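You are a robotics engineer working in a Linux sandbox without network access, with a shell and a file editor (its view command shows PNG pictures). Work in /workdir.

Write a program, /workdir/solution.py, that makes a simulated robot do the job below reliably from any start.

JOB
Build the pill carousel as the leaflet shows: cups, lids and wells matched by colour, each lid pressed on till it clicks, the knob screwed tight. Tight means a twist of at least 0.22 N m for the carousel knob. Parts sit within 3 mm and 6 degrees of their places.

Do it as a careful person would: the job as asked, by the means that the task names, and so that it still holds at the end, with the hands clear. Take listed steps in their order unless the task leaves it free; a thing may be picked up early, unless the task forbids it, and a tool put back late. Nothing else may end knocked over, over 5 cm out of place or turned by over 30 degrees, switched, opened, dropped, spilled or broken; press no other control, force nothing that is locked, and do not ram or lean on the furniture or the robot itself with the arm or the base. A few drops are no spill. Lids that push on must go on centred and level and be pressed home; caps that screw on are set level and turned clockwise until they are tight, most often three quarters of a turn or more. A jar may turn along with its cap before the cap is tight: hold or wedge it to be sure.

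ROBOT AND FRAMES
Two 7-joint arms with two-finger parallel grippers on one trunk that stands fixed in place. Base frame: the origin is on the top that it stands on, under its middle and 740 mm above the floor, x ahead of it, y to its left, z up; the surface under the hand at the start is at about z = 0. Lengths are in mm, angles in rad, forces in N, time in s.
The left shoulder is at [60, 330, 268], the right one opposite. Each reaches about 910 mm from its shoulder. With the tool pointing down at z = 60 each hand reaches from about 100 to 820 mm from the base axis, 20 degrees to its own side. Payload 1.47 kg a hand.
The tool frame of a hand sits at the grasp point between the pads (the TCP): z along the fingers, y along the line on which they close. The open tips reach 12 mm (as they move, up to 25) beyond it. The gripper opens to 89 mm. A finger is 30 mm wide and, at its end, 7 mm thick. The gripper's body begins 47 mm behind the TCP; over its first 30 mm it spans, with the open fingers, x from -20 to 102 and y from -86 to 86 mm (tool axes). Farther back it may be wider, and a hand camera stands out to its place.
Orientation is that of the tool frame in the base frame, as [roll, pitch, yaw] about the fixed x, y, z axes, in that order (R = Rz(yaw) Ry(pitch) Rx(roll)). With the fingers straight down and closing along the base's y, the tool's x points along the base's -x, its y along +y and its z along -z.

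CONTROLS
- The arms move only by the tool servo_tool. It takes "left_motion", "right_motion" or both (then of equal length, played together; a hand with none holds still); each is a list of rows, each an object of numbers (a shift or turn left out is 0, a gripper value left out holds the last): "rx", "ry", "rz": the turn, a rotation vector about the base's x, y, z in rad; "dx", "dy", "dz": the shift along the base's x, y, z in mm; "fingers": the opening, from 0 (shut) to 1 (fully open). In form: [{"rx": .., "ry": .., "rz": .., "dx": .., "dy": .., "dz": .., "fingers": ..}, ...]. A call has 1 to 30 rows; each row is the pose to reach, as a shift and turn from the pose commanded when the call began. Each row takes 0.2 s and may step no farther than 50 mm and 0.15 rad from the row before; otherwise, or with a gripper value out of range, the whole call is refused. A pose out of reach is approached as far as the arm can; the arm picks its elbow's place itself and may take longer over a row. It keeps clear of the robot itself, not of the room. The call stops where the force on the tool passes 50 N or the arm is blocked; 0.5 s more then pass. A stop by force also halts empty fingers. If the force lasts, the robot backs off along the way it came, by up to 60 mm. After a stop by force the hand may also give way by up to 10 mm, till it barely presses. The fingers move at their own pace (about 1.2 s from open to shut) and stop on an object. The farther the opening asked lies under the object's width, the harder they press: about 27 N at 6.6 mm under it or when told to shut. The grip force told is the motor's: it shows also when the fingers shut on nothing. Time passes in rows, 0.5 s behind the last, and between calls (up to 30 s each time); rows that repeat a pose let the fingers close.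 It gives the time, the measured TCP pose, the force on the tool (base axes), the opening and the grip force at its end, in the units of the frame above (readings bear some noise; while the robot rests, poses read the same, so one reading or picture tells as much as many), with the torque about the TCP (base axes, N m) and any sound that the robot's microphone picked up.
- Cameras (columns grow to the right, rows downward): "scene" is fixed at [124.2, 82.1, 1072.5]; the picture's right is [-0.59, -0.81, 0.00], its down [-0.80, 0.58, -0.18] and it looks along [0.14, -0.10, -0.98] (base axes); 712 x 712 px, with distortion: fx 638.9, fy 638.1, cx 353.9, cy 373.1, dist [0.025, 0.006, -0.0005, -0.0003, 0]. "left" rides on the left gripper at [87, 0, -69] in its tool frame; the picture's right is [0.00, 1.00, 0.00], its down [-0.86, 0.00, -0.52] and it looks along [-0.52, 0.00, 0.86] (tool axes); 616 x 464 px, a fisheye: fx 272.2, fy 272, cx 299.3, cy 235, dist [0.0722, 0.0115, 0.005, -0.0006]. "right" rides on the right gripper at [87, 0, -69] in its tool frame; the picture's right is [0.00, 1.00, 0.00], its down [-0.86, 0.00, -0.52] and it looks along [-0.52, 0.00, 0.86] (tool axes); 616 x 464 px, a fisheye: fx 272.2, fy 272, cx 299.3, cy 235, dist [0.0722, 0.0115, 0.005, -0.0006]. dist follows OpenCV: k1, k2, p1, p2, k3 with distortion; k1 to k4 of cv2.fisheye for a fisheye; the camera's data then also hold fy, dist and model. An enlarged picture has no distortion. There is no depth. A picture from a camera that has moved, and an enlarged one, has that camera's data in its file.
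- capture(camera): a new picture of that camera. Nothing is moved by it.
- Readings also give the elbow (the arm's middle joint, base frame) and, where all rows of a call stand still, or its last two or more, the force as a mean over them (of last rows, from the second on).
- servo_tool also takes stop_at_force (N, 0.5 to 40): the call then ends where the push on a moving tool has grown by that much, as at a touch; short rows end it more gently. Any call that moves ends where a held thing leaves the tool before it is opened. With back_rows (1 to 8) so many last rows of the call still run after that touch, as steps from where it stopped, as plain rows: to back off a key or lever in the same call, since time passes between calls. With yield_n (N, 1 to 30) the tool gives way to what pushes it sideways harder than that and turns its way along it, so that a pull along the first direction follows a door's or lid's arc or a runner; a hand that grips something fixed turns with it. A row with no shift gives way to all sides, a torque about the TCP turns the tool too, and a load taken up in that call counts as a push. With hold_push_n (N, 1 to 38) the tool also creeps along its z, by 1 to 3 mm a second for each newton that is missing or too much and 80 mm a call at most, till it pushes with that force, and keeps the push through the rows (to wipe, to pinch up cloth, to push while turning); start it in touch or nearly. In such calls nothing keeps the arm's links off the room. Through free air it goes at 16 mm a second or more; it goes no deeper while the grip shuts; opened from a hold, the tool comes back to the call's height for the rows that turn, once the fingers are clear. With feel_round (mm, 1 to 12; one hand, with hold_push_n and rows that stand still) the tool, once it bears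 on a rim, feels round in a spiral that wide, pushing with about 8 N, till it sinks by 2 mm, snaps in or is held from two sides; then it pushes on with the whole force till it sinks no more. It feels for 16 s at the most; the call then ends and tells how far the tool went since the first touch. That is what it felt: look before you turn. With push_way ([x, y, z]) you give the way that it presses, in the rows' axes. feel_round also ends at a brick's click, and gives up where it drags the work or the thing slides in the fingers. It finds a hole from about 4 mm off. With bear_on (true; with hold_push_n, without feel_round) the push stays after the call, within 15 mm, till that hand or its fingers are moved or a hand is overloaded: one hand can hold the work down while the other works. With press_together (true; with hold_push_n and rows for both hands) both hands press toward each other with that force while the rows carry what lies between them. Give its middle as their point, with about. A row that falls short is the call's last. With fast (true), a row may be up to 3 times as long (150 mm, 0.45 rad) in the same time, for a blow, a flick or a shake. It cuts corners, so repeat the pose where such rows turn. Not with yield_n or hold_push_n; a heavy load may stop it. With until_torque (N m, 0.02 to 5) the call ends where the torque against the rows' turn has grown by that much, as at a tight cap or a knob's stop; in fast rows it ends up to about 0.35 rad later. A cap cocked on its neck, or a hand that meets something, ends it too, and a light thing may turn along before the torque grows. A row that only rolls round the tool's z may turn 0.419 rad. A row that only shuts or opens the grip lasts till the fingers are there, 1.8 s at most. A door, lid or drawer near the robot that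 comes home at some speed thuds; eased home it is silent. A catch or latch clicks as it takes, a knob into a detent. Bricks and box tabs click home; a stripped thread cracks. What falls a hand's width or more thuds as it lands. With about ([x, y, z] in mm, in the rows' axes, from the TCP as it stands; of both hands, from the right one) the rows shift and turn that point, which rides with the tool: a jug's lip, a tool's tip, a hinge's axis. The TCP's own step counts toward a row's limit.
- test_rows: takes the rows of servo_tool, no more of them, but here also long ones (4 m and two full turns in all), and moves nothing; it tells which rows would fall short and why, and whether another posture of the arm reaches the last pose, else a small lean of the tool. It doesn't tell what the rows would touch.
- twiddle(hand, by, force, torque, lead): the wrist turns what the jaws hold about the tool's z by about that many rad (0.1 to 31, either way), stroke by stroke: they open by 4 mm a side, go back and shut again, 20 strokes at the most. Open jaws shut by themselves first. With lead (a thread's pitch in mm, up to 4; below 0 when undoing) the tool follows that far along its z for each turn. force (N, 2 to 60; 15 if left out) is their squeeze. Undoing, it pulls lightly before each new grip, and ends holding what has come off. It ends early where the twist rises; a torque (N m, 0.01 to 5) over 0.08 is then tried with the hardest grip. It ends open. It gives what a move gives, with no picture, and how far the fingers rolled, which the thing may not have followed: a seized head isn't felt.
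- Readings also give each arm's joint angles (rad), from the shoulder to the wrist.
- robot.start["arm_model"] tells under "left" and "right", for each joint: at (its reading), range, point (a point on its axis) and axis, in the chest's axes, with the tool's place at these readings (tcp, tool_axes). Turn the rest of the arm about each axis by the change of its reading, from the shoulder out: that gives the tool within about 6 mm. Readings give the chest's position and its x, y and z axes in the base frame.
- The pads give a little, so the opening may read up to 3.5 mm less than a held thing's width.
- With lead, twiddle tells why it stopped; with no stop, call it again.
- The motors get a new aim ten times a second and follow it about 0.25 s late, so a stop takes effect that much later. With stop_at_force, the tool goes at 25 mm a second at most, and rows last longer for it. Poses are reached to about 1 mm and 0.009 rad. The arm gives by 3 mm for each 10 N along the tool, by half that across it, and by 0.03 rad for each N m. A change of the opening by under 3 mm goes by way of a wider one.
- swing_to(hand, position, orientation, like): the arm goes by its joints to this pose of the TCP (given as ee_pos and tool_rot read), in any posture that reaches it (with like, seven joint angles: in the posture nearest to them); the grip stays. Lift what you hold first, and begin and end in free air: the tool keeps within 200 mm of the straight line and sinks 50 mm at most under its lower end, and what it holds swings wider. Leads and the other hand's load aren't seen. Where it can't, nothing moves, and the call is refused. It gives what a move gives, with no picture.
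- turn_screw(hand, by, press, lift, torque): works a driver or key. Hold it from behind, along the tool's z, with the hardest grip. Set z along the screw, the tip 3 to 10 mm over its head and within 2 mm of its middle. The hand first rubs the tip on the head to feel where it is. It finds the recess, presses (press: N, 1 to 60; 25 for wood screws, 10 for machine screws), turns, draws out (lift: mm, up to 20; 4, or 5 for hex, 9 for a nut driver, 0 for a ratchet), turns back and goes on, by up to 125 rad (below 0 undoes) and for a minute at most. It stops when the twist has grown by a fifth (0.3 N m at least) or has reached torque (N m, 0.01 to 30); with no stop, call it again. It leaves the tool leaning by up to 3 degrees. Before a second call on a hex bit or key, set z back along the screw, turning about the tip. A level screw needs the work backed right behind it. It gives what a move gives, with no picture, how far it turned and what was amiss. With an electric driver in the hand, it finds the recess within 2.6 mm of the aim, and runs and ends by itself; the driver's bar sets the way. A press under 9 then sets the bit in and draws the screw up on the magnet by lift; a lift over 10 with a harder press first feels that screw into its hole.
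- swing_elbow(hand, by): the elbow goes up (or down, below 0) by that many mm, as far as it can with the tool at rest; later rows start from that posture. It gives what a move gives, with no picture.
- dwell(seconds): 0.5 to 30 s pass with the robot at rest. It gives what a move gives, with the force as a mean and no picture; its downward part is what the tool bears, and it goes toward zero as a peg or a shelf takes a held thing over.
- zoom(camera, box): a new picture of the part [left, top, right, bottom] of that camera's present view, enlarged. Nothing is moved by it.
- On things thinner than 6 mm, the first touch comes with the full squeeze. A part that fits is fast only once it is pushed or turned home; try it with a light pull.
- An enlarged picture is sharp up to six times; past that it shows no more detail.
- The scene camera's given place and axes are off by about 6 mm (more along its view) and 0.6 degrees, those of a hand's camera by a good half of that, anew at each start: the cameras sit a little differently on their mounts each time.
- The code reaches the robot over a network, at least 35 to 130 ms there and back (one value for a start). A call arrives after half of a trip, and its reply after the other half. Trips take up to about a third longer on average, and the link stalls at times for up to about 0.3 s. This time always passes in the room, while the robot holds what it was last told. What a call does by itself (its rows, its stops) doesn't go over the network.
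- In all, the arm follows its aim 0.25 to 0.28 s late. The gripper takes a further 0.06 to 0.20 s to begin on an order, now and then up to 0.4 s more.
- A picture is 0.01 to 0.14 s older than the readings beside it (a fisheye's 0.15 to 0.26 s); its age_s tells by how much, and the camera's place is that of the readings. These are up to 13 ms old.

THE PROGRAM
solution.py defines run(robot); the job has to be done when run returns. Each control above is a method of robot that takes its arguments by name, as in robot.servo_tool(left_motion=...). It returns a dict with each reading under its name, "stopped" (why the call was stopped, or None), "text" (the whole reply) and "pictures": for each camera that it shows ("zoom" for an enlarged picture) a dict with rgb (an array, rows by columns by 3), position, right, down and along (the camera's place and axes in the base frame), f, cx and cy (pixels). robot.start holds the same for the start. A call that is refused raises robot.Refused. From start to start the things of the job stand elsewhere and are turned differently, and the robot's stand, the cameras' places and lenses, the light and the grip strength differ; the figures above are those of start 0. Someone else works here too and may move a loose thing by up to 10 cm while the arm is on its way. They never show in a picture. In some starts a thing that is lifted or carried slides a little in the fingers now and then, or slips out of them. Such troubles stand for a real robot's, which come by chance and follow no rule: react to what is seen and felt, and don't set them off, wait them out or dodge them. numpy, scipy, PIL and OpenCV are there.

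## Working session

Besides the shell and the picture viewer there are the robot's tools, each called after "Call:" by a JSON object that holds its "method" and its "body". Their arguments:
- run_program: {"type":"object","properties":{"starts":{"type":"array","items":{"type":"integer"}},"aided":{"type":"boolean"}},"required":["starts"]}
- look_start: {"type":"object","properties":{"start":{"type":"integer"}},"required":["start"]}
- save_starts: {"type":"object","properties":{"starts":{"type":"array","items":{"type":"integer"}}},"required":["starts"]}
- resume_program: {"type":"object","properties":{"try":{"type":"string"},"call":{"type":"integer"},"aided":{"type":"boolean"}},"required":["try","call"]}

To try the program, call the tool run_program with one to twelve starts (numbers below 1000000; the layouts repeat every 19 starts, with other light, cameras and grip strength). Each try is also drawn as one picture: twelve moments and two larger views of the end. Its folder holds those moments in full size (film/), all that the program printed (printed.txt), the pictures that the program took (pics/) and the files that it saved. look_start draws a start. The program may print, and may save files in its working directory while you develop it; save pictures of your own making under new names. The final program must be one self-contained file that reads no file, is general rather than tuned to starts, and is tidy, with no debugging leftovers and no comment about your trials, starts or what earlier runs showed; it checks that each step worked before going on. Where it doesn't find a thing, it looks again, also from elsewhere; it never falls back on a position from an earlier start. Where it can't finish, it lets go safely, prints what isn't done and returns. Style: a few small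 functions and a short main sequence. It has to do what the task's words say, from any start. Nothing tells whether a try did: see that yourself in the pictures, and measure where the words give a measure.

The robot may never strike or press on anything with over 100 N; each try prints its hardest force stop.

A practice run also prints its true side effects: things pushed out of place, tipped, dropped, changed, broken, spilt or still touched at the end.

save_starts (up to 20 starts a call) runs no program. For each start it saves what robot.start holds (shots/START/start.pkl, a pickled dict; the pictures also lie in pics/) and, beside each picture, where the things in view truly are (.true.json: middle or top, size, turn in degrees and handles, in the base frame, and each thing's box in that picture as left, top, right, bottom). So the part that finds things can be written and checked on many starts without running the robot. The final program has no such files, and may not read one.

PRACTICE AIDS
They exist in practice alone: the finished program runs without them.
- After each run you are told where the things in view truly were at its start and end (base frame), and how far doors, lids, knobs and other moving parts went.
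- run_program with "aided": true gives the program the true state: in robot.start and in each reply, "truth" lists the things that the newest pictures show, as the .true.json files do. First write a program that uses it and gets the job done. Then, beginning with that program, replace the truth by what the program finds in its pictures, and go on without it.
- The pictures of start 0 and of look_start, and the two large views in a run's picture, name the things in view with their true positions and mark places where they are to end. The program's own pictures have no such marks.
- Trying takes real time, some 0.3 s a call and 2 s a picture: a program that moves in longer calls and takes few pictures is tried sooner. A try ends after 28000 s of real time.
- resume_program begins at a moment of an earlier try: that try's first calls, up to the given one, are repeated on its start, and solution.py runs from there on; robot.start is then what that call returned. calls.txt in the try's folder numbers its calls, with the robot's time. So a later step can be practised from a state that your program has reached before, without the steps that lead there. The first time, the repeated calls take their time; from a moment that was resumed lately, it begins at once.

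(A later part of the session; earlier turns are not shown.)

```bash
cd /workdir; ls; wc -l src/*; cat build.sh; cat src/a_head.py src/b_kin.py src/c_view.py
```

```text
armfit.py
build.sh
cal.pkl
exp.py
fit0.py
geo.py
kin.py
lib.py
mont.py
off.py
old
pics
proj.py
runs
shots
solution.py
src
start0
t_cal.py
t_det.py
t_det2.py
t_grip.py
t_plan.py
t_room.py
t_wood.py
v
   47 src/a_head.py
   76 src/b_kin.py
  142 src/c_view.py
  172 src/d_parts.py
   59 src/e_room.py
  129 src/f_hand.py
   29 src/g_job.py
  271 src/h_steps.py
   14 src/z_exp.py
  939 total
cat /workdir/src/[a-z]_*.py > /workdir/solution.py
"""Builds the pill carousel with two arms and their hand cameras. Lengths in mm, angles in rad."""
from dataclasses import dataclass, replace
from functools import cached_property
from itertools import product

import cv2
import numpy as np
from scipy.ndimage import map_coordinates, maximum_filter
from scipy.optimize import least_squares
from scipy.spatial.transform import Rotation
import pickle, time  #DBG
np.set_printoptions(precision=2, suppress=True, linewidth=200)  #DBG

UP = np.array([0.0, 0.0, 1.0])


class Trouble(Exception):
    """A step did not work."""


def turn_z(angle):
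    c, s = np.cos(angle), np.sin(angle)
    return np.array([[c, -s, 0], [s, c, 0], [0, 0, 1]])


def turn_y(angle):
    c, s = np.cos(angle), np.sin(angle)
    return np.array([[c, 0, s], [0, 1, 0], [-s, 0, c]])


def wrap(angle):
    return (angle + np.pi) % (2 * np.pi) - np.pi


def heading(angle):
    return np.stack([np.cos(angle), np.sin(angle), np.zeros_like(angle)], -1)


def bearing(vector):
    return np.arctan2(vector[1], vector[0])


def pointing_down(yaw, tilt=0.0):
    """The tool's axes with the fingers down; it looks along yaw, and a positive tilt lifts the camera."""
    return turn_z(yaw) @ turn_y(np.pi + tilt)


# ---------------------------------------------------------------- the shape of an arm

UPPER_ARM, FOREARM, WRIST = np.array([[52.5, 0, 293], [-77.5, 0, 342.5], [-76, 0, 246.8]])
TUCKED = (345, 335)   # reach and height of a hand that is drawn in
FINGER_TIP = 24.2     # how far the nearly shut tips reach beyond the TCP
LINKS = [             # the right arm as capsules: joint frame, two ends, radius
    (0, (0, 0, -200), (0, 0, -60), 55), (0, (0, -15, 0), (0, 90, 0), 52),
    (1, (0, 85, 50), (0, 70, 100), 52), (1, (0, 30, 130), (0, 0, 200), 50),
    (2, (-30, 10, -50), (0, 25, 0), 52), (3, (0, -30, 0), (0, -85, 0), 52),
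    (3, (-40, -80, 20), (-77, -60, 70), 52), (3, (-77, -25, 110), (-77, 0, 190), 48),
    (4, (0, -30, -110), (0, -68, 0), 42), (5, (0, -20, 0), (0, 25, 0), 46),
    (5, (-76, 0, -20), (-76, 0, 95), 46)]


def joint_frames(hand, q):
    """Axes and origin of each joint's frame; the last is the tool's."""
    side = hand.side
    r1 = turn_z(side * q[0])
    r2 = r1 @ turn_y(q[1])
    r3 = r2 @ turn_z(side * q[2])
    r4 = r3 @ turn_y(q[3])
    r5 = r4 @ turn_z(side * q[4])
    r6 = r5 @ turn_y(q[5])
    elbow = hand.shoulder + r3 @ UPPER_ARM
    wrist = elbow + r4 @ FOREARM
    return [(r1, hand.shoulder), (r2, hand.shoulder), (r3, elbow), (r4, elbow), (r5, wrist), (r6, wrist),
            (r6 @ turn_z(side * q[6] + np.pi), wrist + r6 @ WRIST)]


def posture(hand, position, axes, swivel=0.0):
    """Elbow-up joint angles for a tool pose, the wrist swivelled out of the arm's plane; None if out of reach."""
    side, azimuth = hand.side, bearing(position - hand.shoulder)
    roll = wrap(swivel - bearing(axes.T @ heading(azimuth)))
    r6 = axes @ turn_z(np.pi - roll)
    to_wrist = position - r6 @ WRIST - hand.shoulder
    upper, fore = np.linalg.norm(UPPER_ARM), np.linalg.norm(FOREARM)
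    bend = (to_wrist @ to_wrist - upper ** 2 - fore ** 2) / (2 * upper * fore)
    if abs(bend) > 1:
        return None
    q4 = np.arccos(bend) + np.arctan2(*UPPER_ARM[::2]) - np.arctan2(*FOREARM[::2])
    v, w = turn_y(-q4) @ UPPER_ARM + FOREARM, r6.T @ to_wrist
    if abs(w[1]) > abs(v[0]):
        return None
    q5 = np.arcsin(-w[1] / v[0])
    q6 = wrap(np.arctan2(v[0] * np.cos(q5), v[2]) - np.arctan2(w[0], w[2]))
    m = r6 @ turn_y(-q6) @ turn_z(-q5) @ turn_y(-q4)
    k = 1 if m[:, 2] @ heading(azimuth) > 0 else -1
    q = np.array([side * bearing(k * m[:, 2]), k * np.arccos(m[2, 2]), side * np.arctan2(k * m[2, 1], -k * m[2, 0]),
                  q4, side * q5, q6, side * roll])
    return q if (q > hand.limits[:, 0] + 0.06).all() and (q < hand.limits[:, 1] - 0.06).all() else None


def arm_balls(hand, q):
    """The arm as rows of x, y, z, radius, from the shoulder out."""
    frames = joint_frames(hand, q)
    return np.vstack([np.c_[np.linspace(a, b, 3) * (1, hand.side, 1) @ frames[k][0].T + frames[k][1], [radius] * 3]
                      for k, a, b, radius in LINKS])


def gripper_balls(position, axes, gap):
    """The gripper with its camera as rows of x, y, z, radius."""
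    half = gap / 2
    tip = np.sqrt(55 ** 2 - (half - 9) ** 2) - 30
    finger = [(x, half + out, tip - back, radius) for x in (-9.5, 0, 9.5)
              for out, back, radius in ((3.5, 5.5, 5.5), (6, 17, 7.5), (8, 30, 9))]
    finger += [(0, half + 13, tip - 48, 15), (0, half / 2 + 46, -62 + (45 - half) / 3, 15), (0, 30, -80, 35)]
    balls = np.array(finger + [(x, -y, z, radius) for x, y, z, radius in finger]
                     + [(0, 0, -125, 46), (-42, 0, -98, 26), (87, 0, -71, 25), (58, 0, -100, 20)])
    return np.c_[balls[:, :3] @ axes.T + position, balls[:, 3]]


def ball_distance(these, those):
    between = np.linalg.norm(these[:, None, :3] - those[:, :3], axis=-1)
    return (between - these[:, 3:] - those[:, 3]).min()


# ---------------------------------------------------------------- pictures

def tint(rgb):
    """Colour without brightness: the log ratios red/green and green/blue."""
    return -np.diff(np.log(rgb + 4), axis=-1)


def grid(low, high, step):
    """Points on the table between two corners, x along the rows."""
    x, y = np.mgrid[low[0]:high[0]:step, low[1]:high[1]:step]
    return np.stack([x, y, 0 * x], -1).astype(float)


def to_pixels(lens, rays):
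    """Where rays, given in the camera's axes, fall in its picture."""
    radial = np.hypot(rays[..., 0], rays[..., 1]) + 1e-9
    if lens.get('model') == 'fisheye':
        angle = np.minimum(np.arctan2(radial, rays[..., 2]), 1.5)
        scale = angle * np.polyval([*lens['dist'][::-1], 1], angle ** 2) / radial
    else:
        scale = 1 / np.maximum(rays[..., 2], 1)
    return rays[..., :2] * scale[..., None] * (lens['f'], lens.get('fy', lens['f'])) + (lens['cx'], lens['cy'])


class View:
    """A hand camera's picture, placed by the tool's pose and the camera's mount."""

    def __init__(self, hand, picture):
        self.hand, self.lens = hand, picture
        self.tcp, self.axes, self.gap = hand.position, hand.axes, hand.gap
        self.rgb = cv2.GaussianBlur(picture['rgb'].astype(np.float32), (0, 0), 0.8)

    @property
    def eye(self):
        return self.tcp + self.axes @ self.hand.mount[:3]

    def pixels(self, points):
        camera = self.axes @ Rotation.from_rotvec(self.hand.mount[3:]).as_matrix()
        return to_pixels(self.lens, (points - self.eye) @ camera)

    def sample(self, points, image=None):
        """The picture (or an image of its size) at a 2D array of points in the room; 0 outside of it."""
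        return cv2.remap(self.rgb if image is None else image, self.pixels(points).astype(np.float32), None,
                         cv2.INTER_LINEAR)

    @cached_property
    def unhidden(self):
        """1 where the picture shows the room, 0 on the gripper and outside of the lens's circle."""
        mask = (self.rgb.max(-1) > 8).astype(np.uint8)
        for *centre, radius in gripper_balls(self.tcp, self.axes, self.gap)[:-2]:
            if (centre - self.tcp) @ self.axes[:, 2] > -90:
                size = self.lens['f'] * (radius + 3) / np.linalg.norm(centre - self.eye)
                cv2.circle(mask, self.pixels(np.array(centre)).astype(int).tolist(), int(size), 0, -1)
        return cv2.erode(mask, np.ones((5, 5)), borderValue=0)

    def table(self):
        """1 where the picture shows bare table."""
        bare = (np.abs(tint(self.rgb) - self.hand.table_tint) < (0.09, 0.22)).all(-1)
        return cv2.morphologyEx(bare * self.unhidden, cv2.MORPH_OPEN, np.ones((3, 3)))


def ring_evidence(views, points, radius, height):
    """For each point of a grid, how well the views show the edge of a level circle over it (up to 1)."""
    step = points[1, 0, 0] - points[0, 0, 0]
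    offsets = np.arange(-(radius // step) - 2, radius // step + 3) * step
    spoke = offsets[:, None] + 1j * offsets
    ring = np.exp(-((abs(spoke) - radius) / step) ** 2)
    kernel = ring / ring.sum() * np.exp(2j * np.angle(spoke))
    total, weights = 0, 0.5
    for view in views:
        colour = view.sample(points + height * UP)
        layers = np.dstack([2 * tint(colour), np.log(colour.mean(-1) + 4)])
        slope = np.gradient(layers, axis=0) + 1j * np.gradient(layers, axis=1)
        edge = (slope ** 2).sum(-1) / ((abs(slope) ** 2).sum(-1) + 0.07 ** 2)
        score = cv2.filter2D(edge.real, -1, kernel.real) + cv2.filter2D(edge.imag, -1, kernel.imag)
        seen = cv2.filter2D(view.sample(points + height * UP, view.unhidden) * 1.0, -1, abs(kernel))
        weight = (seen > 0.6) * (400 / np.linalg.norm(points - view.eye, axis=-1).clip(350)) ** 3
        total, weights = total + weight * score, weights + weight
    return total / weights


def peaks(evidence, points, least):
    """The evidence's peaks and their points, best first."""
    top = (evidence == maximum_filter(evidence, 9)) & (evidence > least)
    return sorted(zip(evidence[top], points[top]), key=lambda peak: -peak[0])


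FAR, NEAR, BOTH = 1, -1, 0   # the side of a circle, seen from the camera, that makes a clean edge


def outline(circles):
    """Points round circles (x, y, z, radius, side), each with its outward direction and the circle's side."""
    rows = [(np.array([x, y, z]) + radius * outward, outward, side) for x, y, z, radius, side in circles
            for outward in heading(np.linspace(0, 2 * np.pi, 48 if radius < 50 else 144, endpoint=False))]
    return tuple(np.array(column) for column in zip(*rows))


def placed(points, pose):
    """Points of a thing in the room, for its pose: x, y, z, yaw, and its lean about the room's x and y."""
    return points @ (Rotation.from_rotvec([*pose[4:], 0]).as_matrix() @ turn_z(pose[3])).T + pose[:3]


def find_edges(view, shape, pose, reach):
    """Looks across a thing's outline for the strongest edge; gives the points, their edge pixels and normals."""
    points, outward, side = shape
    here = placed(points, pose)
    facing = ((placed(points + outward, pose) - here) * (here - view.eye)).sum(1)
    pixel = view.pixels(here)
    along = view.pixels(placed(points + 0.1 * np.cross(UP, outward), pose)) - pixel
    normal = along[:, ::-1] * (1, -1) / np.linalg.norm(along, axis=1, keepdims=True)
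    scale = np.linalg.norm(view.pixels(here + view.axes[:, 1]) - pixel, axis=1)[:, None]   # pixels per mm
    offsets = np.linspace(-reach, reach, 41)
    line = pixel[:, None] + (offsets * scale)[..., None] * normal[:, None]
    colours = np.dstack([map_coordinates(layer, line.T[::-1], order=1, cval=np.nan).T for layer in view.rgb.T.swapaxes(1, 2)])
    slope = np.linalg.norm(np.gradient(colours, offsets, axis=1), axis=-1)
    wanted = (facing * side >= 0) & np.isfinite(slope).all(1)
    best = np.nan_to_num(slope).argmax(1)
    found = wanted & (best > 0) & (best < 40) & (slope.max(1) > 5)
    return points[found], line[found, best[found]], (normal / scale)[found], wanted.sum()


def misfit(view, edges, pose):
    """How far, in mm, the edges that were found lie from the outline."""
    points, pixels, normals, _ = edges
    return ((view.pixels(placed(points, pose)) - pixels) * normals).sum(1)


def fit_outline(view, shape, pose, free, reaches=(3, 2, 1.2, 1.2)):
    """Moves the free numbers of a pose till the outline lies on edges; gives it and the share that does."""
    pose = np.array(pose, float)

    def errors(values):
        pose[free] = values
        return np.r_[misfit(view, edges, pose), 0.02 * (values - first) / size]

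    first, size = pose[free], np.repeat([1, 0.02], 3)[free]
    for reach in reaches:
        edges = find_edges(view, shape, pose, reach)
        pose[free] = least_squares(errors, pose[free], loss='cauchy', f_scale=reach / 5, x_scale=size).x
    return pose, (abs(misfit(view, edges, pose)) < 0.4).sum() / max(edges[-1], 20)
```

```bash
cd /workdir; cat src/d_parts.py src/e_room.py
```

```text
# ---------------------------------------------------------------- the parts

SHADES = {   # tint, and brightness against the table; the colours in the wells' order, clockwise
    'red': (1.3, 0.1, -0.2), 'orange': (0.65, 1.15, 0.05), 'yellow': (0.15, 1.55, 0.25), 'green': (-1.0, 0.7, -0.3),
    'blue': (-0.6, -0.65, -0.1), 'purple': (0.55, -0.8, -0.15), 'pink': (0.45, -0.2, 0.4), 'grey': (0, -0.03, -0.1),
    'white': (0, 0, 0.7), 'black': (-0.03, -0.07, -1.0)}
COLOURS = list(SHADES)[:8]
WELL_CIRCLE, FLOOR, POST_TOP = 68, 14, 100
COVER_RADIUS, NOTCH_HALF = 92, np.pi / 8


@dataclass(frozen=True)
class Kind:
    name: str
    radius: float   # of its top, where it is gripped
    height: float
    tips: float     # how far over its underside the finger tips stay
    entry: float    # height of its underside where it meets what it goes into or onto
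    seat: float     # the same in its place
    edges: tuple    # height, radius and clean side of the circles that outline it


CUP = Kind('cup', 17, 42, 21, 30, FLOOR, ((41, 17, FAR), (42, 14, NEAR), (1, 17, NEAR)))
LID = Kind('lid', 20.3, 13, 2.3, 56, 46, ((12.5, 20.1, FAR), (13, 19.8, NEAR), (0, 20.1, NEAR)))
SLEEVE = Kind('sleeve', 12, 52, 30, POST_TOP, FLOOR, ((52, 12, BOTH), (0, 12, NEAR)))
COVER = Kind('cover', 16, 25, 7, POST_TOP, 66, ((25, 16, BOTH),))
KNOB = Kind('knob', 16.7, 21, 6, POST_TOP, 98.4, ((21, 16.7, FAR), (0, 16.7, NEAR)))


def shade(view, centre, radius):
    """Tint and brightness of a level ring in a view, against the table round it."""
    around = heading(np.arange(24) * np.pi / 12)[None]
    ring, table = view.sample(centre + radius * around)[0], view.sample(centre * (1, 1, 0) + (radius + 28) * around)[0]
    return np.r_[np.median(tint(ring), axis=0) - view.hand.white, np.log((np.median(ring.mean(1)) + 1) / (np.median(table.mean(1)) + 1))]


@dataclass(eq=False)
class Part:
    kind: Kind
    colour: str
    pose: np.ndarray = None   # of the middle of its underside; the cover's yaw points at its notch

    def __str__(self):
        return f'the {self.colour} {self.kind.name}'

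    def outline(self):
        return outline([(0, 0, *edge) for edge in self.kind.edges])

    def cylinders(self):
        if self.pose is None:
            return []
        x, y, z = self.pose[:3]
        return [(x, y, self.kind.radius, z + self.kind.height)] + [(x, y, COVER_RADIUS, z + 4)] * (self.kind is COVER)

    def colour_error(self, views, foot):
        """How far the look of a top over this foot is from this part's."""
        centre, radius = foot + self.kind.height * UP, self.kind.radius - (1.5 if self.kind is CUP else 4)
        shades = [shade(view, centre, radius) for view in views
                  if view.sample(centre[None, None], view.unhidden) and np.linalg.norm(view.eye - centre) < 750]
        return np.linalg.norm((np.median(shades, axis=0) - SHADES[self.colour]) * (1, 1, 0.6)) if shades else 9

    def notch(self, view, pose):
        """The yaw at which the light rim of the cover's notch shows best."""
        def brightness(shift, yaw):
            sides = [np.linspace(46, 88, 15)[:, None] * heading(angle) + shift * heading(angle + np.pi / 2) + 2 * UP
                     for angle in (-NOTCH_HALF, NOTCH_HALF)]
            return np.log(view.sample(placed(np.array(sides), np.r_[pose[:3], yaw, pose[4:]])).min(-1) + 10)

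        return max(np.radians(np.arange(-180, 180, 0.5)), key=lambda yaw: np.clip(
            brightness(0, yaw) - np.maximum(brightness(-2.5, yaw), brightness(2.5, yaw)), -0.1, 0.2).sum())

    def locate(self, view, pose, free=(0, 1)):
        """The part's exact pose in a close view, near this pose; None if it is not there."""
        for shift in (0, 0, 0), (4, 0, 0), (-4, 0, 0), (0, 4, 0), (0, -4, 0):
            found, share = fit_outline(view, self.outline(), pose + np.r_[shift, 0, 0, 0], list(free))
            error = self.colour_error([view], found[:3])
            self.note = (round(float(share), 2), round(float(error), 2))  #DBG
            if share > 0.5 and error < 1:
                found[3] = self.notch(view, found) if self.kind is COVER else 0
                return found
        return None


def find_parts(views, wanted, known, points):
    """Gives the wanted parts the places on this grid that suit their shape and colour best, apart from known ones."""
    offers, taken = [], [cylinder for thing in known for cylinder in thing.cylinders()]
    for kind in {part.kind for part in wanted}:
        evidence = ring_evidence(views, points, *((COVER_RADIUS, 2) if kind is COVER else (kind.radius, kind.height)))
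        for strength, foot in peaks(evidence, points, 0.3)[:40]:
            offers += [(strength - 0.5 * part.colour_error(views, foot), part, foot) for part in wanted if part.kind is kind]
    for merit, part, foot in sorted(offers, key=lambda offer: -offer[0]):
        if merit > 0.1 and part.pose is None and all(np.hypot(x - foot[0], y - foot[1]) > r + 10 for x, y, r, _ in taken):
            part.pose = np.r_[foot, 0, 0, 0]
            taken += part.cylinders()
            part.merit = merit  #DBG


class Base:
    """The carousel's base with the parts fitted to it; its own x axis points at the red well."""

    def __init__(self, position):
        self.pose, self.fitted = np.r_[position, 0, 0, 0], []

    @staticmethod
    def spot(colour):
        """The well of a colour, or else the post, in the base's own axes."""
        return WELL_CIRCLE * heading(-COLOURS.index(colour) * np.pi / 4) if colour in COLOURS else np.zeros(3)

    def seat(self, part):
        """The pose in which a part belongs."""
        return np.r_[placed(self.spot(part.colour) + part.kind.seat * UP, self.pose), self.pose[3:]]

    def rim(self, colour):
        """The circles that show of a well or the post, or of what is on it; the first is the outer rim."""
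        x, y, _ = self.spot(colour)
        for part in self.fitted[::-1]:
            if part.colour == colour:
                return [(x, y, z + part.kind.seat, radius, side) for z, radius, side in part.kind.edges if z > 5]
        return [(x, y, 29.5, 20.7, FAR), (x, y, 27.8, 17.55, NEAR)] if colour in COLOURS else []

    def outline(self):
        return outline([(0, 0, FLOOR, 105.7, FAR)] + [circle for colour in (*COLOURS, 'white') for circle in self.rim(colour)])

    def cylinders(self):
        wells = [(*placed(self.spot(colour), self.pose)[:2], 20.7, 30) for colour in COLOURS]
        on_it = [cylinder for part in self.fitted for cylinder in replace(part, pose=self.seat(part)).cylinders()]
        return [(*self.pose[:2], 106, FLOOR), (*self.pose[:2], 5, POST_TOP)] + wells + on_it

    def colour_error(self, view, pose):
        """How far the rims' colours, for this pose, are from what they should be."""
        around = heading(np.arange(12) * np.pi / 6)
        rims = np.array([(x, y, z) + (radius - 1.5) * around for x, y, z, radius, _ in (self.rim(c)[0] for c in COLOURS)])
        tints = np.array([SHADES[colour][:2] for colour in COLOURS])[:, None]
        return np.linalg.norm(tint(view.sample(placed(rims, pose))) - view.hand.white - tints, axis=-1).mean()

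    def locate(self, view, free=(0, 1, 3)):
        """The base's pose in a view: where it was, else nearby; None if it is not in sight."""
        pose, share = fit_outline(view, self.outline(), self.pose, list(free))
        if share < 0.7 or self.colour_error(view, pose) > 0.7:
            points = grid(self.pose[:2] - 250, self.pose[:2] + 250, 2)
            anew = np.r_[points.reshape(-1, 3)[ring_evidence([view], points, 106, FLOOR).argmax()], 0, 0, 0]
            anew, _ = fit_outline(view, outline([(0, 0, FLOOR, 105.7, FAR)]), anew, [k for k in free if k < 3], (5, 3))
            anew[3] = min(np.radians(np.arange(-180, 180)), key=lambda yaw: self.colour_error(view, np.r_[anew[:3], yaw, 0, 0]))
            pose, share = max((pose, share), fit_outline(view, self.outline(), anew, list(free), (2, 1.5, 1.2, 1.2)),
                              key=lambda fit: fit[1] - self.colour_error(view, fit[0]))
        self.note = (round(float(share), 2), round(float(self.colour_error(view, pose)), 2))  #DBG
        return pose if share > 0.4 else None


def calibrate(hand, views, base):
    """Fits the camera's mount, and the base's pose, so that these views of the base agree."""
    shape, given = base.outline(), hand.mount.copy()
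    poses = [base.locate(view, free=(0, 1, 2, 3)) for view in views]
    if len(views) < 3 or any(pose is None for pose in poses):
        return False

    def errors(values):
        hand.mount, base.pose[[0, 1, 3]] = values[:6], values[6:]
        return np.concatenate([misfit(view, found, base.pose) for view, found in zip(views, edges)]
                              + [(hand.mount - given) * np.repeat([0.03, 20], 3)])

    values = np.r_[given, poses[0][[0, 1, 3]]]
    for spread in (2, 0.25):
        edges = [find_edges(view, shape, pose, 1.2) for view, pose in zip(views, poses)]
        values = least_squares(errors, values, loss='cauchy', f_scale=spread, x_scale=[1, 1, 1, .004, .004, .004, 1, 1, .01]).x
        poses = [base.pose] * len(views)
    errors(values)
    print('  mount', hand.name, (hand.mount - given) * np.repeat([1, 1000], 3), base.pose, np.array([(abs(misfit(view, found, base.pose)) < 0.4).sum() / found[-1] for view, found in zip(views, edges)]))  #DBG
    hand.white = np.median(tint(views[0].sample(placed(30 * heading(np.arange(24.0))[None] + FLOOR * UP, base.pose))[0]), axis=0)
    return all((abs(misfit(view, found, base.pose)) < 0.4).sum() > 0.5 * found[-1] for view, found in zip(views, edges))


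# ---------------------------------------------------------------- the room

FIXTURES = [(60, 330, 63, 14), (60, -330, 63, 14), (-10, 330, 35, 70), (-10, -330, 35, 70),   # the arms' feet
            (0, 0, 58, 30), (10, 0, 45, 115), (55, 0, 40, 115), (-20, 0, 45, 1000), (-80, 0, 45, 1000)]   # the mast


class Room:
    """What a hand may not hit: the walls round the table, and upright cylinders (x, y, radius, top) on it."""
    STEP, LEVELS = 8, np.arange(0, 300, 20)

    def __init__(self, views, things):
        self.points = grid((-160, -1000), (1000, 1000), self.STEP)
        self.free = np.zeros((len(self.LEVELS), *self.points.shape[:2]), bool)
        self.things, self.clutter = things, None
        self.carve(views)
        _, labels, sizes, _ = cv2.connectedComponentsWithStats(self.free[0].astype(np.uint8))
        table = self.points[labels == 1 + sizes[1:, cv2.CC_STAT_AREA].argmax()]
        self.back, self.right = table[:, 0].max(), table[:, 1].min()
        self.list_clutter()

    def carve(self, views):
        """Frees the space through which these views see bare table."""
        for view in views:
            table = view.table()
            self.free |= [view.sample(self.points + level * UP, table) > 0 for level in self.LEVELS]

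    def list_clutter(self):
        """Turns what stands on the table, apart from the parts and the robot, into cylinders."""
        x, y = self.points[..., 0], self.points[..., 1]
        top = np.cumprod(~self.free, axis=0).sum(0) * 20.0 * (x < self.back - 16) * (y > self.right + 16)
        for px, py, radius, height in [c for thing in self.things for c in thing.cylinders()]:
            distance = np.hypot(x - px, y - py)
            top[(distance < radius + 10) | (distance < radius + height + 10) & (top < height + 30)] = 0
        from_arm = np.hypot(x - 60, abs(y) - 330)
        top[from_arm < 220] = top[from_arm < 220].clip(0, 120)
        top[(from_arm < 90) | (x < 100) & (abs(y) < 70)] = 0

        def broad(cells, size):
            return cv2.morphologyEx(cells.astype(np.uint8), cv2.MORPH_OPEN, np.ones(size), borderValue=0)

        leaflet = cv2.dilate(broad((top > 0) & (x > 400) & (y < 200), (7, 37)), np.ones((3, 9))) * (top > 0)
        top[leaflet > 0] = (np.cumsum(leaflet, 0) * self.STEP * 2.3).clip(0, 300)[leaflet > 0]   # it leans back
        boxes = broad((top > 0) & (leaflet == 0) & (x > 150) & (from_arm > 220), (17, 17))
        top[cv2.dilate(boxes, np.ones((19, 7))) > 0] = 300   # a box may have a clear lid that stands open
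        cells = np.dstack([x - self.STEP / 2, y - self.STEP / 2, 0 * x + self.STEP, cv2.dilate(top, np.ones((2, 2)))])
        self.clutter = cells[::2, ::2][cells[::2, ::2, 3] > 0]

    def clearance(self, balls, without=None):
        """The least distance from these balls to the walls and to the things on the table."""
        things = np.vstack([self.clutter, FIXTURES, *(c for thing in self.things if thing is not without for c in thing.cylinders())])
        things = things[((things[:, :2] + things[:, 2:3] > balls[:, :2].min(0) - 80)
                         & (things[:, :2] - things[:, 2:3] < balls[:, :2].max(0) + 80)).all(1)]
        beside = np.linalg.norm(balls[:, None, :2] - things[:, :2], axis=-1) - things[:, 2]
        above = balls[:, 2:3] - things[:, 3]
        apart = np.hypot(beside.clip(0), above.clip(0)) + np.maximum(beside, above).clip(None, 0)
        walls = np.minimum(self.back - balls[:, 0], balls[:, 1] - self.right)
        return (np.minimum(apart.min(1, initial=np.inf), walls) - balls[:, 3]).min()
```

```bash
cd /workdir; cat src/f_hand.py src/g_job.py src/h_steps.py src/z_exp.py
```

```text
# ---------------------------------------------------------------- moving

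HOVER = 175   # height of the TCP on its way: what it carries clears the post and the clutter
ROOMY = 12    # more clearance than this is of no further use


class Hand:
    """One arm with its gripper and camera."""

    def __init__(self, job, name):
        self.job, self.name, self.side = job, name, 1 if name == 'right' else -1
        self.shoulder = np.array([60.0, -330 * self.side, 268])
        self.limits = np.array(job.robot.start['arm_model'][name]['range'])
        self.lens = lens = job.robot.start['pictures'][name]
        camera = self.axes.T @ np.c_[lens['right'], lens['down'], lens['along']]
        self.mount = np.r_[(lens['position'] - self.position) @ self.axes, Rotation.from_matrix(camera).as_rotvec()]
        self.first_view = View(self, lens)
        work_area = grid((150, -450), (500, 300), 10)
        seen = self.first_view.sample(work_area, self.first_view.unhidden) > 0
        self.table_tint = np.median(tint(self.first_view.sample(work_area)[seen]), axis=0)
        self.white = np.zeros(2)
        self.held, self.grip = None, None   # the part in the hand, and its place and yaw against the tool
        self.rest = self.joints             # the posture in which this arm waits while the other works

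    def reading(self, what):
        return np.array(self.job.reply[f'{self.name}_{what}'], float)

    position = property(lambda self: self.reading('ee_pos'))
    axes = property(lambda self: Rotation.from_euler('xyz', self.reading('tool_rot')).as_matrix())
    joints = property(lambda self: self.reading('joint angles'))
    gap = property(lambda self: float(self.reading('finger_gap')))
    yaw = property(lambda self: bearing(-self.axes[:, 0]))
    other = property(lambda self: next(hand for hand in self.job.hands if hand is not self))

    def balls(self, q, gap=None):
        """The arm and the gripper in a posture."""
        axes, position = joint_frames(self, q)[-1]
        return np.vstack([arm_balls(self, q), gripper_balls(position, axes, self.gap if gap is None else gap)])

    def load_balls(self, q):
        """What the hand holds, in a posture."""
        axes, position = joint_frames(self, q)[-1]
        foot, radius = position + axes @ self.grip[:3], self.held.kind.radius
        rim = [np.r_[foot + (COVER_RADIUS - 5) * heading(angle), 8] for angle in np.arange(0, 6.2, 0.25)]
        return np.array([np.r_[foot + radius * UP / 2, radius]] + rim * (self.held.kind is COVER))

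    def clearance(self, q, gap=None, without=None):
        """How far the arm in this posture keeps from the room, from itself and from the other arm."""
        balls = self.balls(q, gap)
        balls[:3 * len(LINKS), 3] += 8
        return min(ROOMY, self.job.room.clearance(balls[6:], without), ball_distance(balls[27:], balls[:12]) + 8,
                   ball_distance(balls, self.other.balls(self.other.rest)) - 5)

    def way_clearance(self, postures):
        steps = [q for a, b in zip(postures, postures[1:]) for q in np.linspace(a, b, 2 + int(abs(b - a).max() / 0.08))]
        return min([self.clearance(q) for q in steps] + [self.job.room.clearance(self.load_balls(q)) for q in steps if self.held])

    def tucked(self, q):
        """The posture with the hand drawn in toward the shoulder, at the bearing and roll of this one."""
        way = heading(bearing(joint_frames(self, q)[-1][1] - self.shoulder))
        position = self.shoulder * (1, 1, 0) + TUCKED[0] * way + TUCKED[1] * UP
        return np.r_[posture(self, position, pointing_down(bearing(-way)))[:6], q[6]]

    def travel(self, goal):
        """Swings to a posture, directly if that way is clear, else with the hand drawn in."""
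        self.other.retire()
        start = self.joints
        enough = min(self.way_clearance([start, start]), self.way_clearance([goal, goal]), 9) - 4
        out, back = self.tucked(start), self.tucked(goal)
        ways = [goal], [out, goal], [back, goal], [out, back, goal]
        way = next((way for way in ways if self.way_clearance([start, *way]) > enough), None)
        if way is None:
            raise Trouble(f'the {self.name} arm has no clear way')
        for q in way:
            axes, position = joint_frames(self, q)[-1]
            self.job.call('swing_to', hand=self.name, position=position.tolist(), like=q.tolist(),
                          orientation=Rotation.from_matrix(axes).as_euler('xyz').tolist())
            if abs(self.joints - q).max() > 0.3: print('  swing', self.name, q, self.joints, len(way), self.job.reply['stopped'])  #DBG
            if np.linalg.norm(self.position - position) > 10:
                raise Trouble(f'the {self.name} arm stopped on its way')

    def visit(self, position, yaw):
        """Goes to a pose with the fingers down, if it is clear; tells whether it did."""
        q = posture(self, position, pointing_down(yaw))
        if q is not None and self.clearance(q) > 5:
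            self.travel(q)
            return True
        return False

    def choose_rest(self):
        """Waits from now on with the hand drawn in, as far to its own side as the walls allow."""
        for way in heading(-self.side * np.arange(0.7, -0.5, -0.1)):
            q = posture(self, self.shoulder * (1, 1, 0) + TUCKED[0] * way + TUCKED[1] * UP, pointing_down(bearing(-way)))
            if self.job.room.clearance(self.balls(q)[6:]) > 20:
                self.travel(q)
                break
        self.rest = self.joints

    def retire(self):
        if abs(self.joints - self.rest).max() > 0.1:
            self.travel(self.rest)
            self.rest = self.joints

    def move(self, position=None, axes=None, gap=None, step=40, pause=0, **options):
        """Moves the TCP in a straight line, in rows of this step, and sets the opening; gives the reply."""
        shift = np.zeros(3) if position is None else position - self.position
        turn = np.zeros(3) if axes is None else Rotation.from_matrix(axes @ self.axes.T).as_rotvec()
        count = int(np.clip(max(np.linalg.norm(shift) / step, np.linalg.norm(turn) / 0.12) + 1, 1, 30 - pause))
        rows = [dict(zip(('dx', 'dy', 'dz', 'rx', 'ry', 'rz'), (np.r_[shift, turn] * min(k / count, 1)).tolist()))
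                for k in range(1, count + pause + 1)]
        if gap is not None:
            rows = [dict(row, fingers=min(gap / 89, 1)) for row in rows]
        return self.job.call('servo_tool', **{f'{self.name}_motion': rows}, **options)

    def lift(self):
        self.move(np.r_[self.position[:2], max(HOVER, self.position[2])])

    def look(self, centre=None, radius=None):
        """A whole picture, or an enlarged one of a ball of this radius."""
        self.job.settle()
        if centre is None:
            return View(self, self.job.robot.capture(camera=self.name)['pictures'][self.name])
        wide = View(self, self.lens)
        middle, half = wide.pixels(centre), 1.1 * self.lens['f'] * radius / np.linalg.norm(centre - wide.eye)
        size = self.lens['rgb'].shape[1::-1]
        box = np.r_[np.clip(middle - half, 0, np.subtract(size, 60)), np.clip(middle + half, 60, size)]
        return View(self, self.job.robot.zoom(camera=self.name, box=box.astype(int).tolist())['pictures']['zoom'])


class Job:
    """The robot, its latest readings and what it knows of the table."""

    def __init__(self, robot):
        self.robot, self.reply, self.settled = robot, robot.start, True
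        self.hands = [Hand(self, 'right'), Hand(self, 'left')]
        self.base, self.room = None, Room([hand.first_view for hand in self.hands], [])
        order = 'green yellow orange red grey pink purple blue'.split()
        self.loose = [Part(kind, colour) for kind in (CUP, LID) for colour in order]
        self.loose += [Part(SLEEVE, 'white'), Part(COVER, 'white'), Part(KNOB, 'black')]
        self.log = []  #DBG

    def call(self, control, **arguments):
        try:
            self.reply, self.settled = getattr(self.robot, control)(**arguments), control == 'dwell'
        except self.robot.Refused as refusal:
            raise Trouble(f'{control} was refused: {refusal}') from None
        for line in self.reply['text'].split('\n'):  #DBG
            if not line.startswith(('left_', 'right_', 'time', 'chest', 'left joints', 'right joints', 'hardest', 'stops so')) and 'grew' not in line: print('   >', self.reply['time'], control, line[:200])  #DBG
        return self.reply

    def settle(self):
        if not self.settled:
            self.call('dwell', seconds=0.5)

    def table_grid(self):
        return grid((-130, self.room.right), (self.room.back, self.base.pose[1] + 620), 2)


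# ---------------------------------------------------------------- looking round

def look_round(hand):
    """Whole pictures from high over this arm's side of the table, the last from its resting place."""
    views = []
    for inward, reach, look in (1.0, TUCKED[0], np.pi), (0.2, 420, 1.6):
        way = hand.side * inward
        if hand.visit(hand.shoulder * (1, 1, 0) + reach * heading(way) + TUCKED[1] * UP, way - hand.side * look):
            views.append(hand.look())
    hand.retire()
    return views + [hand.look()]


def look_at_base(hand, base):
    """Close views of the base from several sides and heights, and whole pictures from the higher ones."""
    close, whole = [], []
    for turn, aside, height in (0, 50, 250), (1.6, -50, HOVER), (-1.0, -50, HOVER), (-2.4, 50, 220):
        yaw = bearing(hand.shoulder - base.pose[:3]) + turn
        inward = heading(bearing(hand.shoulder - base.pose[:3]))
        if any(hand.visit(base.pose[:3] + aside * heading(yaw + np.pi / 2) + nearer * inward + height * UP, yaw)
               for nearer in (0, 50, 100)):
            close.append(hand.look(base.pose[:3] + FLOOR * UP, 115))
            whole += [hand.look()] if height > HOVER else []
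    return close, whole


def survey(job):
    """Finds the base, calibrates both cameras on it, and finds the loose parts and the clutter."""
    views, points = [hand.first_view for hand in job.hands], grid((50, job.room.right), (job.room.back, 500), 3)
    for hand in job.hands:
        hand.choose_rest()
    for hand in job.hands:
        views += look_round(hand)
    job.room = Room(views, [])
    for hand in job.hands:
        for attempt in range(3):
            if job.base is None or attempt:
                recent = look_round(hand) if attempt else views
                job.base = Base(points.reshape(-1, 3)[ring_evidence(recent, points, 106, FLOOR).argmax()])
            close, whole = look_at_base(hand, job.base)
            if calibrate(hand, close, job.base):
                break
        else:
            raise Trouble(f'the {hand.name} camera does not find the base')
        views += whole
    find_parts(views, job.loose, [job.base], job.table_grid())
    job.room = Room(views, [job.base, *job.loose])
    job.log += [dump(view, 'survey') for view in views]  #DBG
    print('  found', ' '.join(f'{p.colour[:2]}{p.kind.name[0]}:' + (f'{p.merit:.2f}' if p.pose is not None else 'NONE') for p in job.loose))  #DBG


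def search(job, part):
    """Looks for a part that is not where it was thought to be: from where the hands are, then from elsewhere."""
    part.pose = None
    others = [thing for thing in job.room.things if thing is not part]
    working = [hand for hand in job.hands if abs(hand.joints - hand.rest).max() > 0.1]
    views = []
    for take in ([lambda hand=hand: [hand.look()] for hand in working]
                 + [lambda hand=hand: look_round(hand) for hand in job.hands]
                 + [lambda hand=hand: look_at_base(hand, job.base)[1] for hand in job.hands]):
        views += take()
        find_parts(views, [part], others, job.table_grid())
        if part.pose is not None:
            print('  search found', part, part.pose, len(views), part.merit)  #DBG
            return
    raise Trouble(f'{part} is not to be found')


# ---------------------------------------------------------------- taking a part

YAWS = np.radians(np.arange(0, 360, 15))


def grasp_pose(kind, foot, yaw, tilt):
    """The tool's pose that grips a part standing on this foot."""
    axes = pointing_down(yaw, tilt)
    tips = foot + (kind.tips + 15 * abs(np.sin(tilt))) * UP + 18 * axes[:, 2] * (1, 1, 0)
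    return tips - FINGER_TIP * axes[:, 2], axes


def approaches(hand, part, pose, tilt=0.0):
    """The clear ways down to a part in this pose: for each yaw's index, its cost and the posture above it."""
    ways = {}
    for (index, yaw), swivel in product(enumerate(YAWS + pose[3]), (0, 0.4, -0.4, 0.8, -0.8)):
        position, axes = grasp_pose(part.kind, pose[:3], yaw, tilt)
        if index in ways and ways[index][0] < 6 * abs(swivel) - ROOMY + 2:
            continue
        low, high = (posture(hand, np.r_[position[:2], z], axes, swivel) for z in (position[2], HOVER))
        if low is not None and high is not None:
            room = min(hand.clearance(q, 2 * part.kind.radius + 14, part) for q in (low, (low + high) / 2, high))
            cost = 6 * abs(swivel) + 0.5 * abs(high[6]) - room
            if room > 1.5 and (index not in ways or cost < ways[index][0]):
                ways[index] = cost, high
    return ways


def plan_carry(job, part, goal, tilt):
    """The cheapest way to carry a part to a pose with this tilt: its cost, the hand and the posture to start from."""
    plans = []
    for hand in job.hands:
        takes = approaches(hand, part, part.pose, tilt)
        puts = approaches(hand, part, goal, tilt) if takes else {}
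        effort = np.linalg.norm(part.pose[:3] - hand.shoulder) / 100 + 2 * (abs(hand.joints - hand.rest).max() < 0.1)
        plans += [(takes[a][0] + puts[b][0] + effort, hand, takes[a][1]) for a, b in product(takes, puts)
                  if a == b or part.kind is not COVER]
    return min(plans, key=lambda plan: plan[0], default=None)


def free_spots(job, part):
    """Poses on the table with room round them and in easy reach, the nearest to the part first."""
    points = grid((180, job.room.right), (520, job.base.pose[1] + 420), 25).reshape(-1, 3)
    radius = max(r for _, _, r, _ in Part(part.kind, part.colour, np.zeros(6)).cylinders())
    spots = [point for point in points if min(np.linalg.norm(point[:2] - hand.shoulder[:2]) for hand in job.hands) > 270
             and min(job.room.clearance(np.array([[*point[:2], z, radius]]), part) for z in (5, 60)) > 32]
    here = job.base.pose[:3] if part.pose is None else part.pose[:3]
    return [np.r_[spot, 0, 0, 0] for spot in sorted(spots, key=lambda spot: np.linalg.norm(spot - here))]


def choose_carry(job, part):
    """Hand, posture and goal for the next carry: to its seat if a hand can do that upright, else to a free spot."""
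    plan = plan_carry(job, part, job.base.seat(part), 0)
    if plan and plan[0] < 0:
        return *plan[1:], None
    plans = [(*plan, None)] if plan else []
    for tilt in 0, -0.25, 0.25, -0.45, 0.45, -0.6, 0.6:
        for spot in free_spots(job, part)[:12:4]:
            aside = plan_carry(job, part, spot, tilt)
            if aside and plan_carry(job, replace(part, pose=spot), job.base.seat(part), 0):
                plans.append((aside[0] + 6 + 10 * abs(tilt), *aside[1:], spot))
                break
    if not plans:
        raise Trouble(f'no hand can reach {part}')
    return min(plans, key=lambda plan: plan[0])[1:]


def check_held(hand, part):
    if not -4 < hand.gap - 2 * part.kind.radius < 2:
        hand.held = None
        raise Trouble(f'{part} is not in the fingers')


def take(job, part):
    """Picks a part up; gives the hand, and the free spot to set it on if it cannot go to its seat at once."""
    for _ in range(4):
        if part.pose is None:
            search(job, part)
        hand, above, spot = choose_carry(job, part)
        hand.travel(above)
        view = hand.look(part.pose[:3] + part.kind.height * UP / 2, 105 if part.kind is COVER else 45)
        planned, part.pose = part.pose, part.locate(view, part.pose)
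        job.log.append(dump(view, 'take', part, planned))  #DBG
        if part.pose is not None and (part.kind is not COVER or abs(wrap(part.pose[3] - planned[3])) < 0.1):
            break
        print('  not there', part, planned, part.pose, part.note)  #DBG
    else:
        raise Trouble(f'{part} is not where it seems to be')
    axes = joint_frames(hand, above)[-1][0]
    position, _ = grasp_pose(part.kind, part.pose[:3], bearing(-axes[:, 0]), -np.arcsin(-axes[2, 0]))
    opening = 2 * part.kind.radius + 14
    hand.move(position + (part.kind.height - part.kind.tips + 10) * UP, axes, opening, pause=2)
    if hand.move(position, axes, step=4, stop_at_force=6)['stopped']:
        raise Trouble(f'the fingers met something on the way down to {part}')
    hand.move(gap=0)
    check_held(hand, part)
    across = hand.axes[:, 1] * ((part.pose[:3] - hand.position) @ hand.axes[:, 1])
    hand.held, hand.grip = part, np.r_[(part.pose[:3] - across - hand.position) @ hand.axes, part.pose[3] - hand.yaw]
    print(f'{job.reply["time"]:.0f} take', part, hand.name, part.pose[:4], part.note, 'tilt %.2f' % np.arcsin(axes[2, 0]), 'gap', hand.gap, 'grip', hand.grip[:3], 'across %.1f' % np.linalg.norm(across), spot)  #DBG
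    part.pose = None
    hand.lift()
    check_held(hand, part)
    return hand, spot


def go_above(hand, goal):
    """Carries the held part over a pose, with the tilt that it was taken with."""
    part = hand.held
    ways = approaches(hand, part, goal, np.arcsin(hand.axes[2, 0]) if abs(hand.axes[2, 0]) > 0.1 else 0)
    if part.kind is COVER and goal[2] > 0:
        index = round(-hand.grip[3] / YAWS[1]) % len(YAWS)
        ways = {index: ways[index]} if index in ways else {}
    if not ways:
        raise Trouble(f'the {hand.name} hand has no room to put {part} down')
    hand.travel(min(ways.values(), key=lambda way: way[0] + 0.5 * abs(way[1][6] - hand.joints[6]))[1])
    check_held(hand, part)


def let_go(hand):
    hand.move(gap=hand.gap + 13, pause=2)
    hand.held = None
    hand.lift()


def set_down(hand, spot):
    """Sets the held part on a free spot of the table."""
    part = hand.held
    go_above(hand, spot)
    position = spot[:3] - hand.axes @ hand.grip[:3]
    hand.move(position + 12 * UP)
    hand.move(position - 2 * UP, step=2, stop_at_force=3)
    part.pose = np.r_[spot[:3], hand.yaw + hand.grip[3], 0, 0]
    let_go(hand)


# ---------------------------------------------------------------- fitting a part

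def look_for_base(job, hand):
    """Locates the base from where the hand is; gives the view."""
    for view in (hand.look(job.base.pose[:3] + 35 * UP, radius) for radius in (112, 260)):
        pose = job.base.locate(view)
        job.log.append(dump(view, 'base', None, job.base.pose, len(job.base.fitted)))  #DBG
        if pose is not None:
            job.base.pose = pose
            return view
    raise Trouble('the base is not in sight')


def aim(job, hand):
    """Goes over the held part's seat and measures both; gives the tool's pose that has the part seated."""
    part, base = hand.held, job.base
    for _ in range(3):
        planned = base.seat(part)
        go_above(hand, planned)
        view = look_for_base(job, hand)
        seat = base.seat(part)
        if np.linalg.norm(seat[:2] - planned[:2]) < 10 and abs(wrap(seat[3] - planned[3])) < 0.1:
            break
    if part.kind is LID:
        cup = fit_outline(view, outline(base.rim(part.colour)), base.pose, [0, 1], (1.5, 1))[0]
        print('     cup off', cup[:2] - base.pose[:2])  #DBG
        seat[:2] += cup[:2] - base.pose[:2]
    expected = np.r_[hand.position + hand.axes @ hand.grip[:3], hand.yaw + hand.grip[3], 0, 0]
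    view = hand.look(expected[:3] + part.kind.height * UP / 2, 100 if part.kind is COVER else 38)
    job.log.append(dump(view, 'held', part, expected))  #DBG
    pose = part.locate(view, expected, free=(0, 1, 2, 4, 5))
    print('     base', base.pose[[0, 1, 3]], base.note, 'held', part.note, None if pose is None else np.r_[(pose[:3] - expected[:3]) @ hand.axes, np.degrees(np.r_[pose[4:], 0] @ hand.axes)[:2]])  #DBG
    pose = expected  #DBG
    turn = turn_z(wrap(seat[3] - pose[3]) * (part.kind is COVER))
    return seat[:3] - turn @ (pose[:3] - hand.position), turn @ hand.axes


def insert(job, hand):
    """Lowers the held part into or onto its seat and presses it home."""
    part, kind = hand.held, hand.held.kind
    position, axes = aim(job, hand)
    axes = pointing_down(bearing(-axes[:, 0]))
    over = position + (kind.entry - kind.seat + 4) * UP
    hand.move(over, axes)
    hand.move(over - UP, axes)
    reply = hand.move(position - (4 if kind is LID else 1.5) * UP, axes, step=2, stop_at_force=15 if kind is LID else 5)
    print('     in', hand.position - position, hand.reading('wrist_force'), bool(reply['stopped']))  #DBG
    if hand.position[2] - position[2] > 1.5:
        reply = hand.move(pause=8, hold_push_n=10, feel_round=3)
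        print('     felt', hand.position - position, hand.reading('wrist_force'))  #DBG
    if hand.position[2] - position[2] > 2:
        raise Trouble(f'{part} does not go home')


def fit(job, part):
    for _ in range(3):
        hand, spot = take(job, part)
        if spot is None:
            break
        set_down(hand, spot)
    insert(job, hand)
    job.loose.remove(part)
    job.base.fitted.append(part)
    if part.kind is not KNOB:
        let_go(hand)
    return hand


def dump(v, tag, part=None, pose=None, fitted=None):
    return dict(tag=tag, hand=v.hand.name, tcp=v.tcp, axes=v.axes, gap=v.gap, lens=v.lens, part=part and (part.kind.name, part.colour), pose=None if pose is None else pose.copy(), fitted=fitted)
def run(robot):
    t0 = time.time()
    job = Job(robot)
    try:
        survey(job)
        while job.loose:
            hand = fit(job, job.loose[0])
    except Trouble as trouble:
        print('TROUBLE', trouble)
    finally:
        print(job.reply['time'], time.time() - t0)
        pickle.dump(dict(start=robot.start, views=job.log, mounts={h.name: (h.mount, h.white) for h in job.hands}, base=job.base.pose), open('views.pkl', 'wb'))
```

```bash
cd /workdir; sh build.sh; python -c "import ast;ast.parse(open('solution.py').read())"; wc solution.py
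```

```text
  939  6074 47410 solution.py
```

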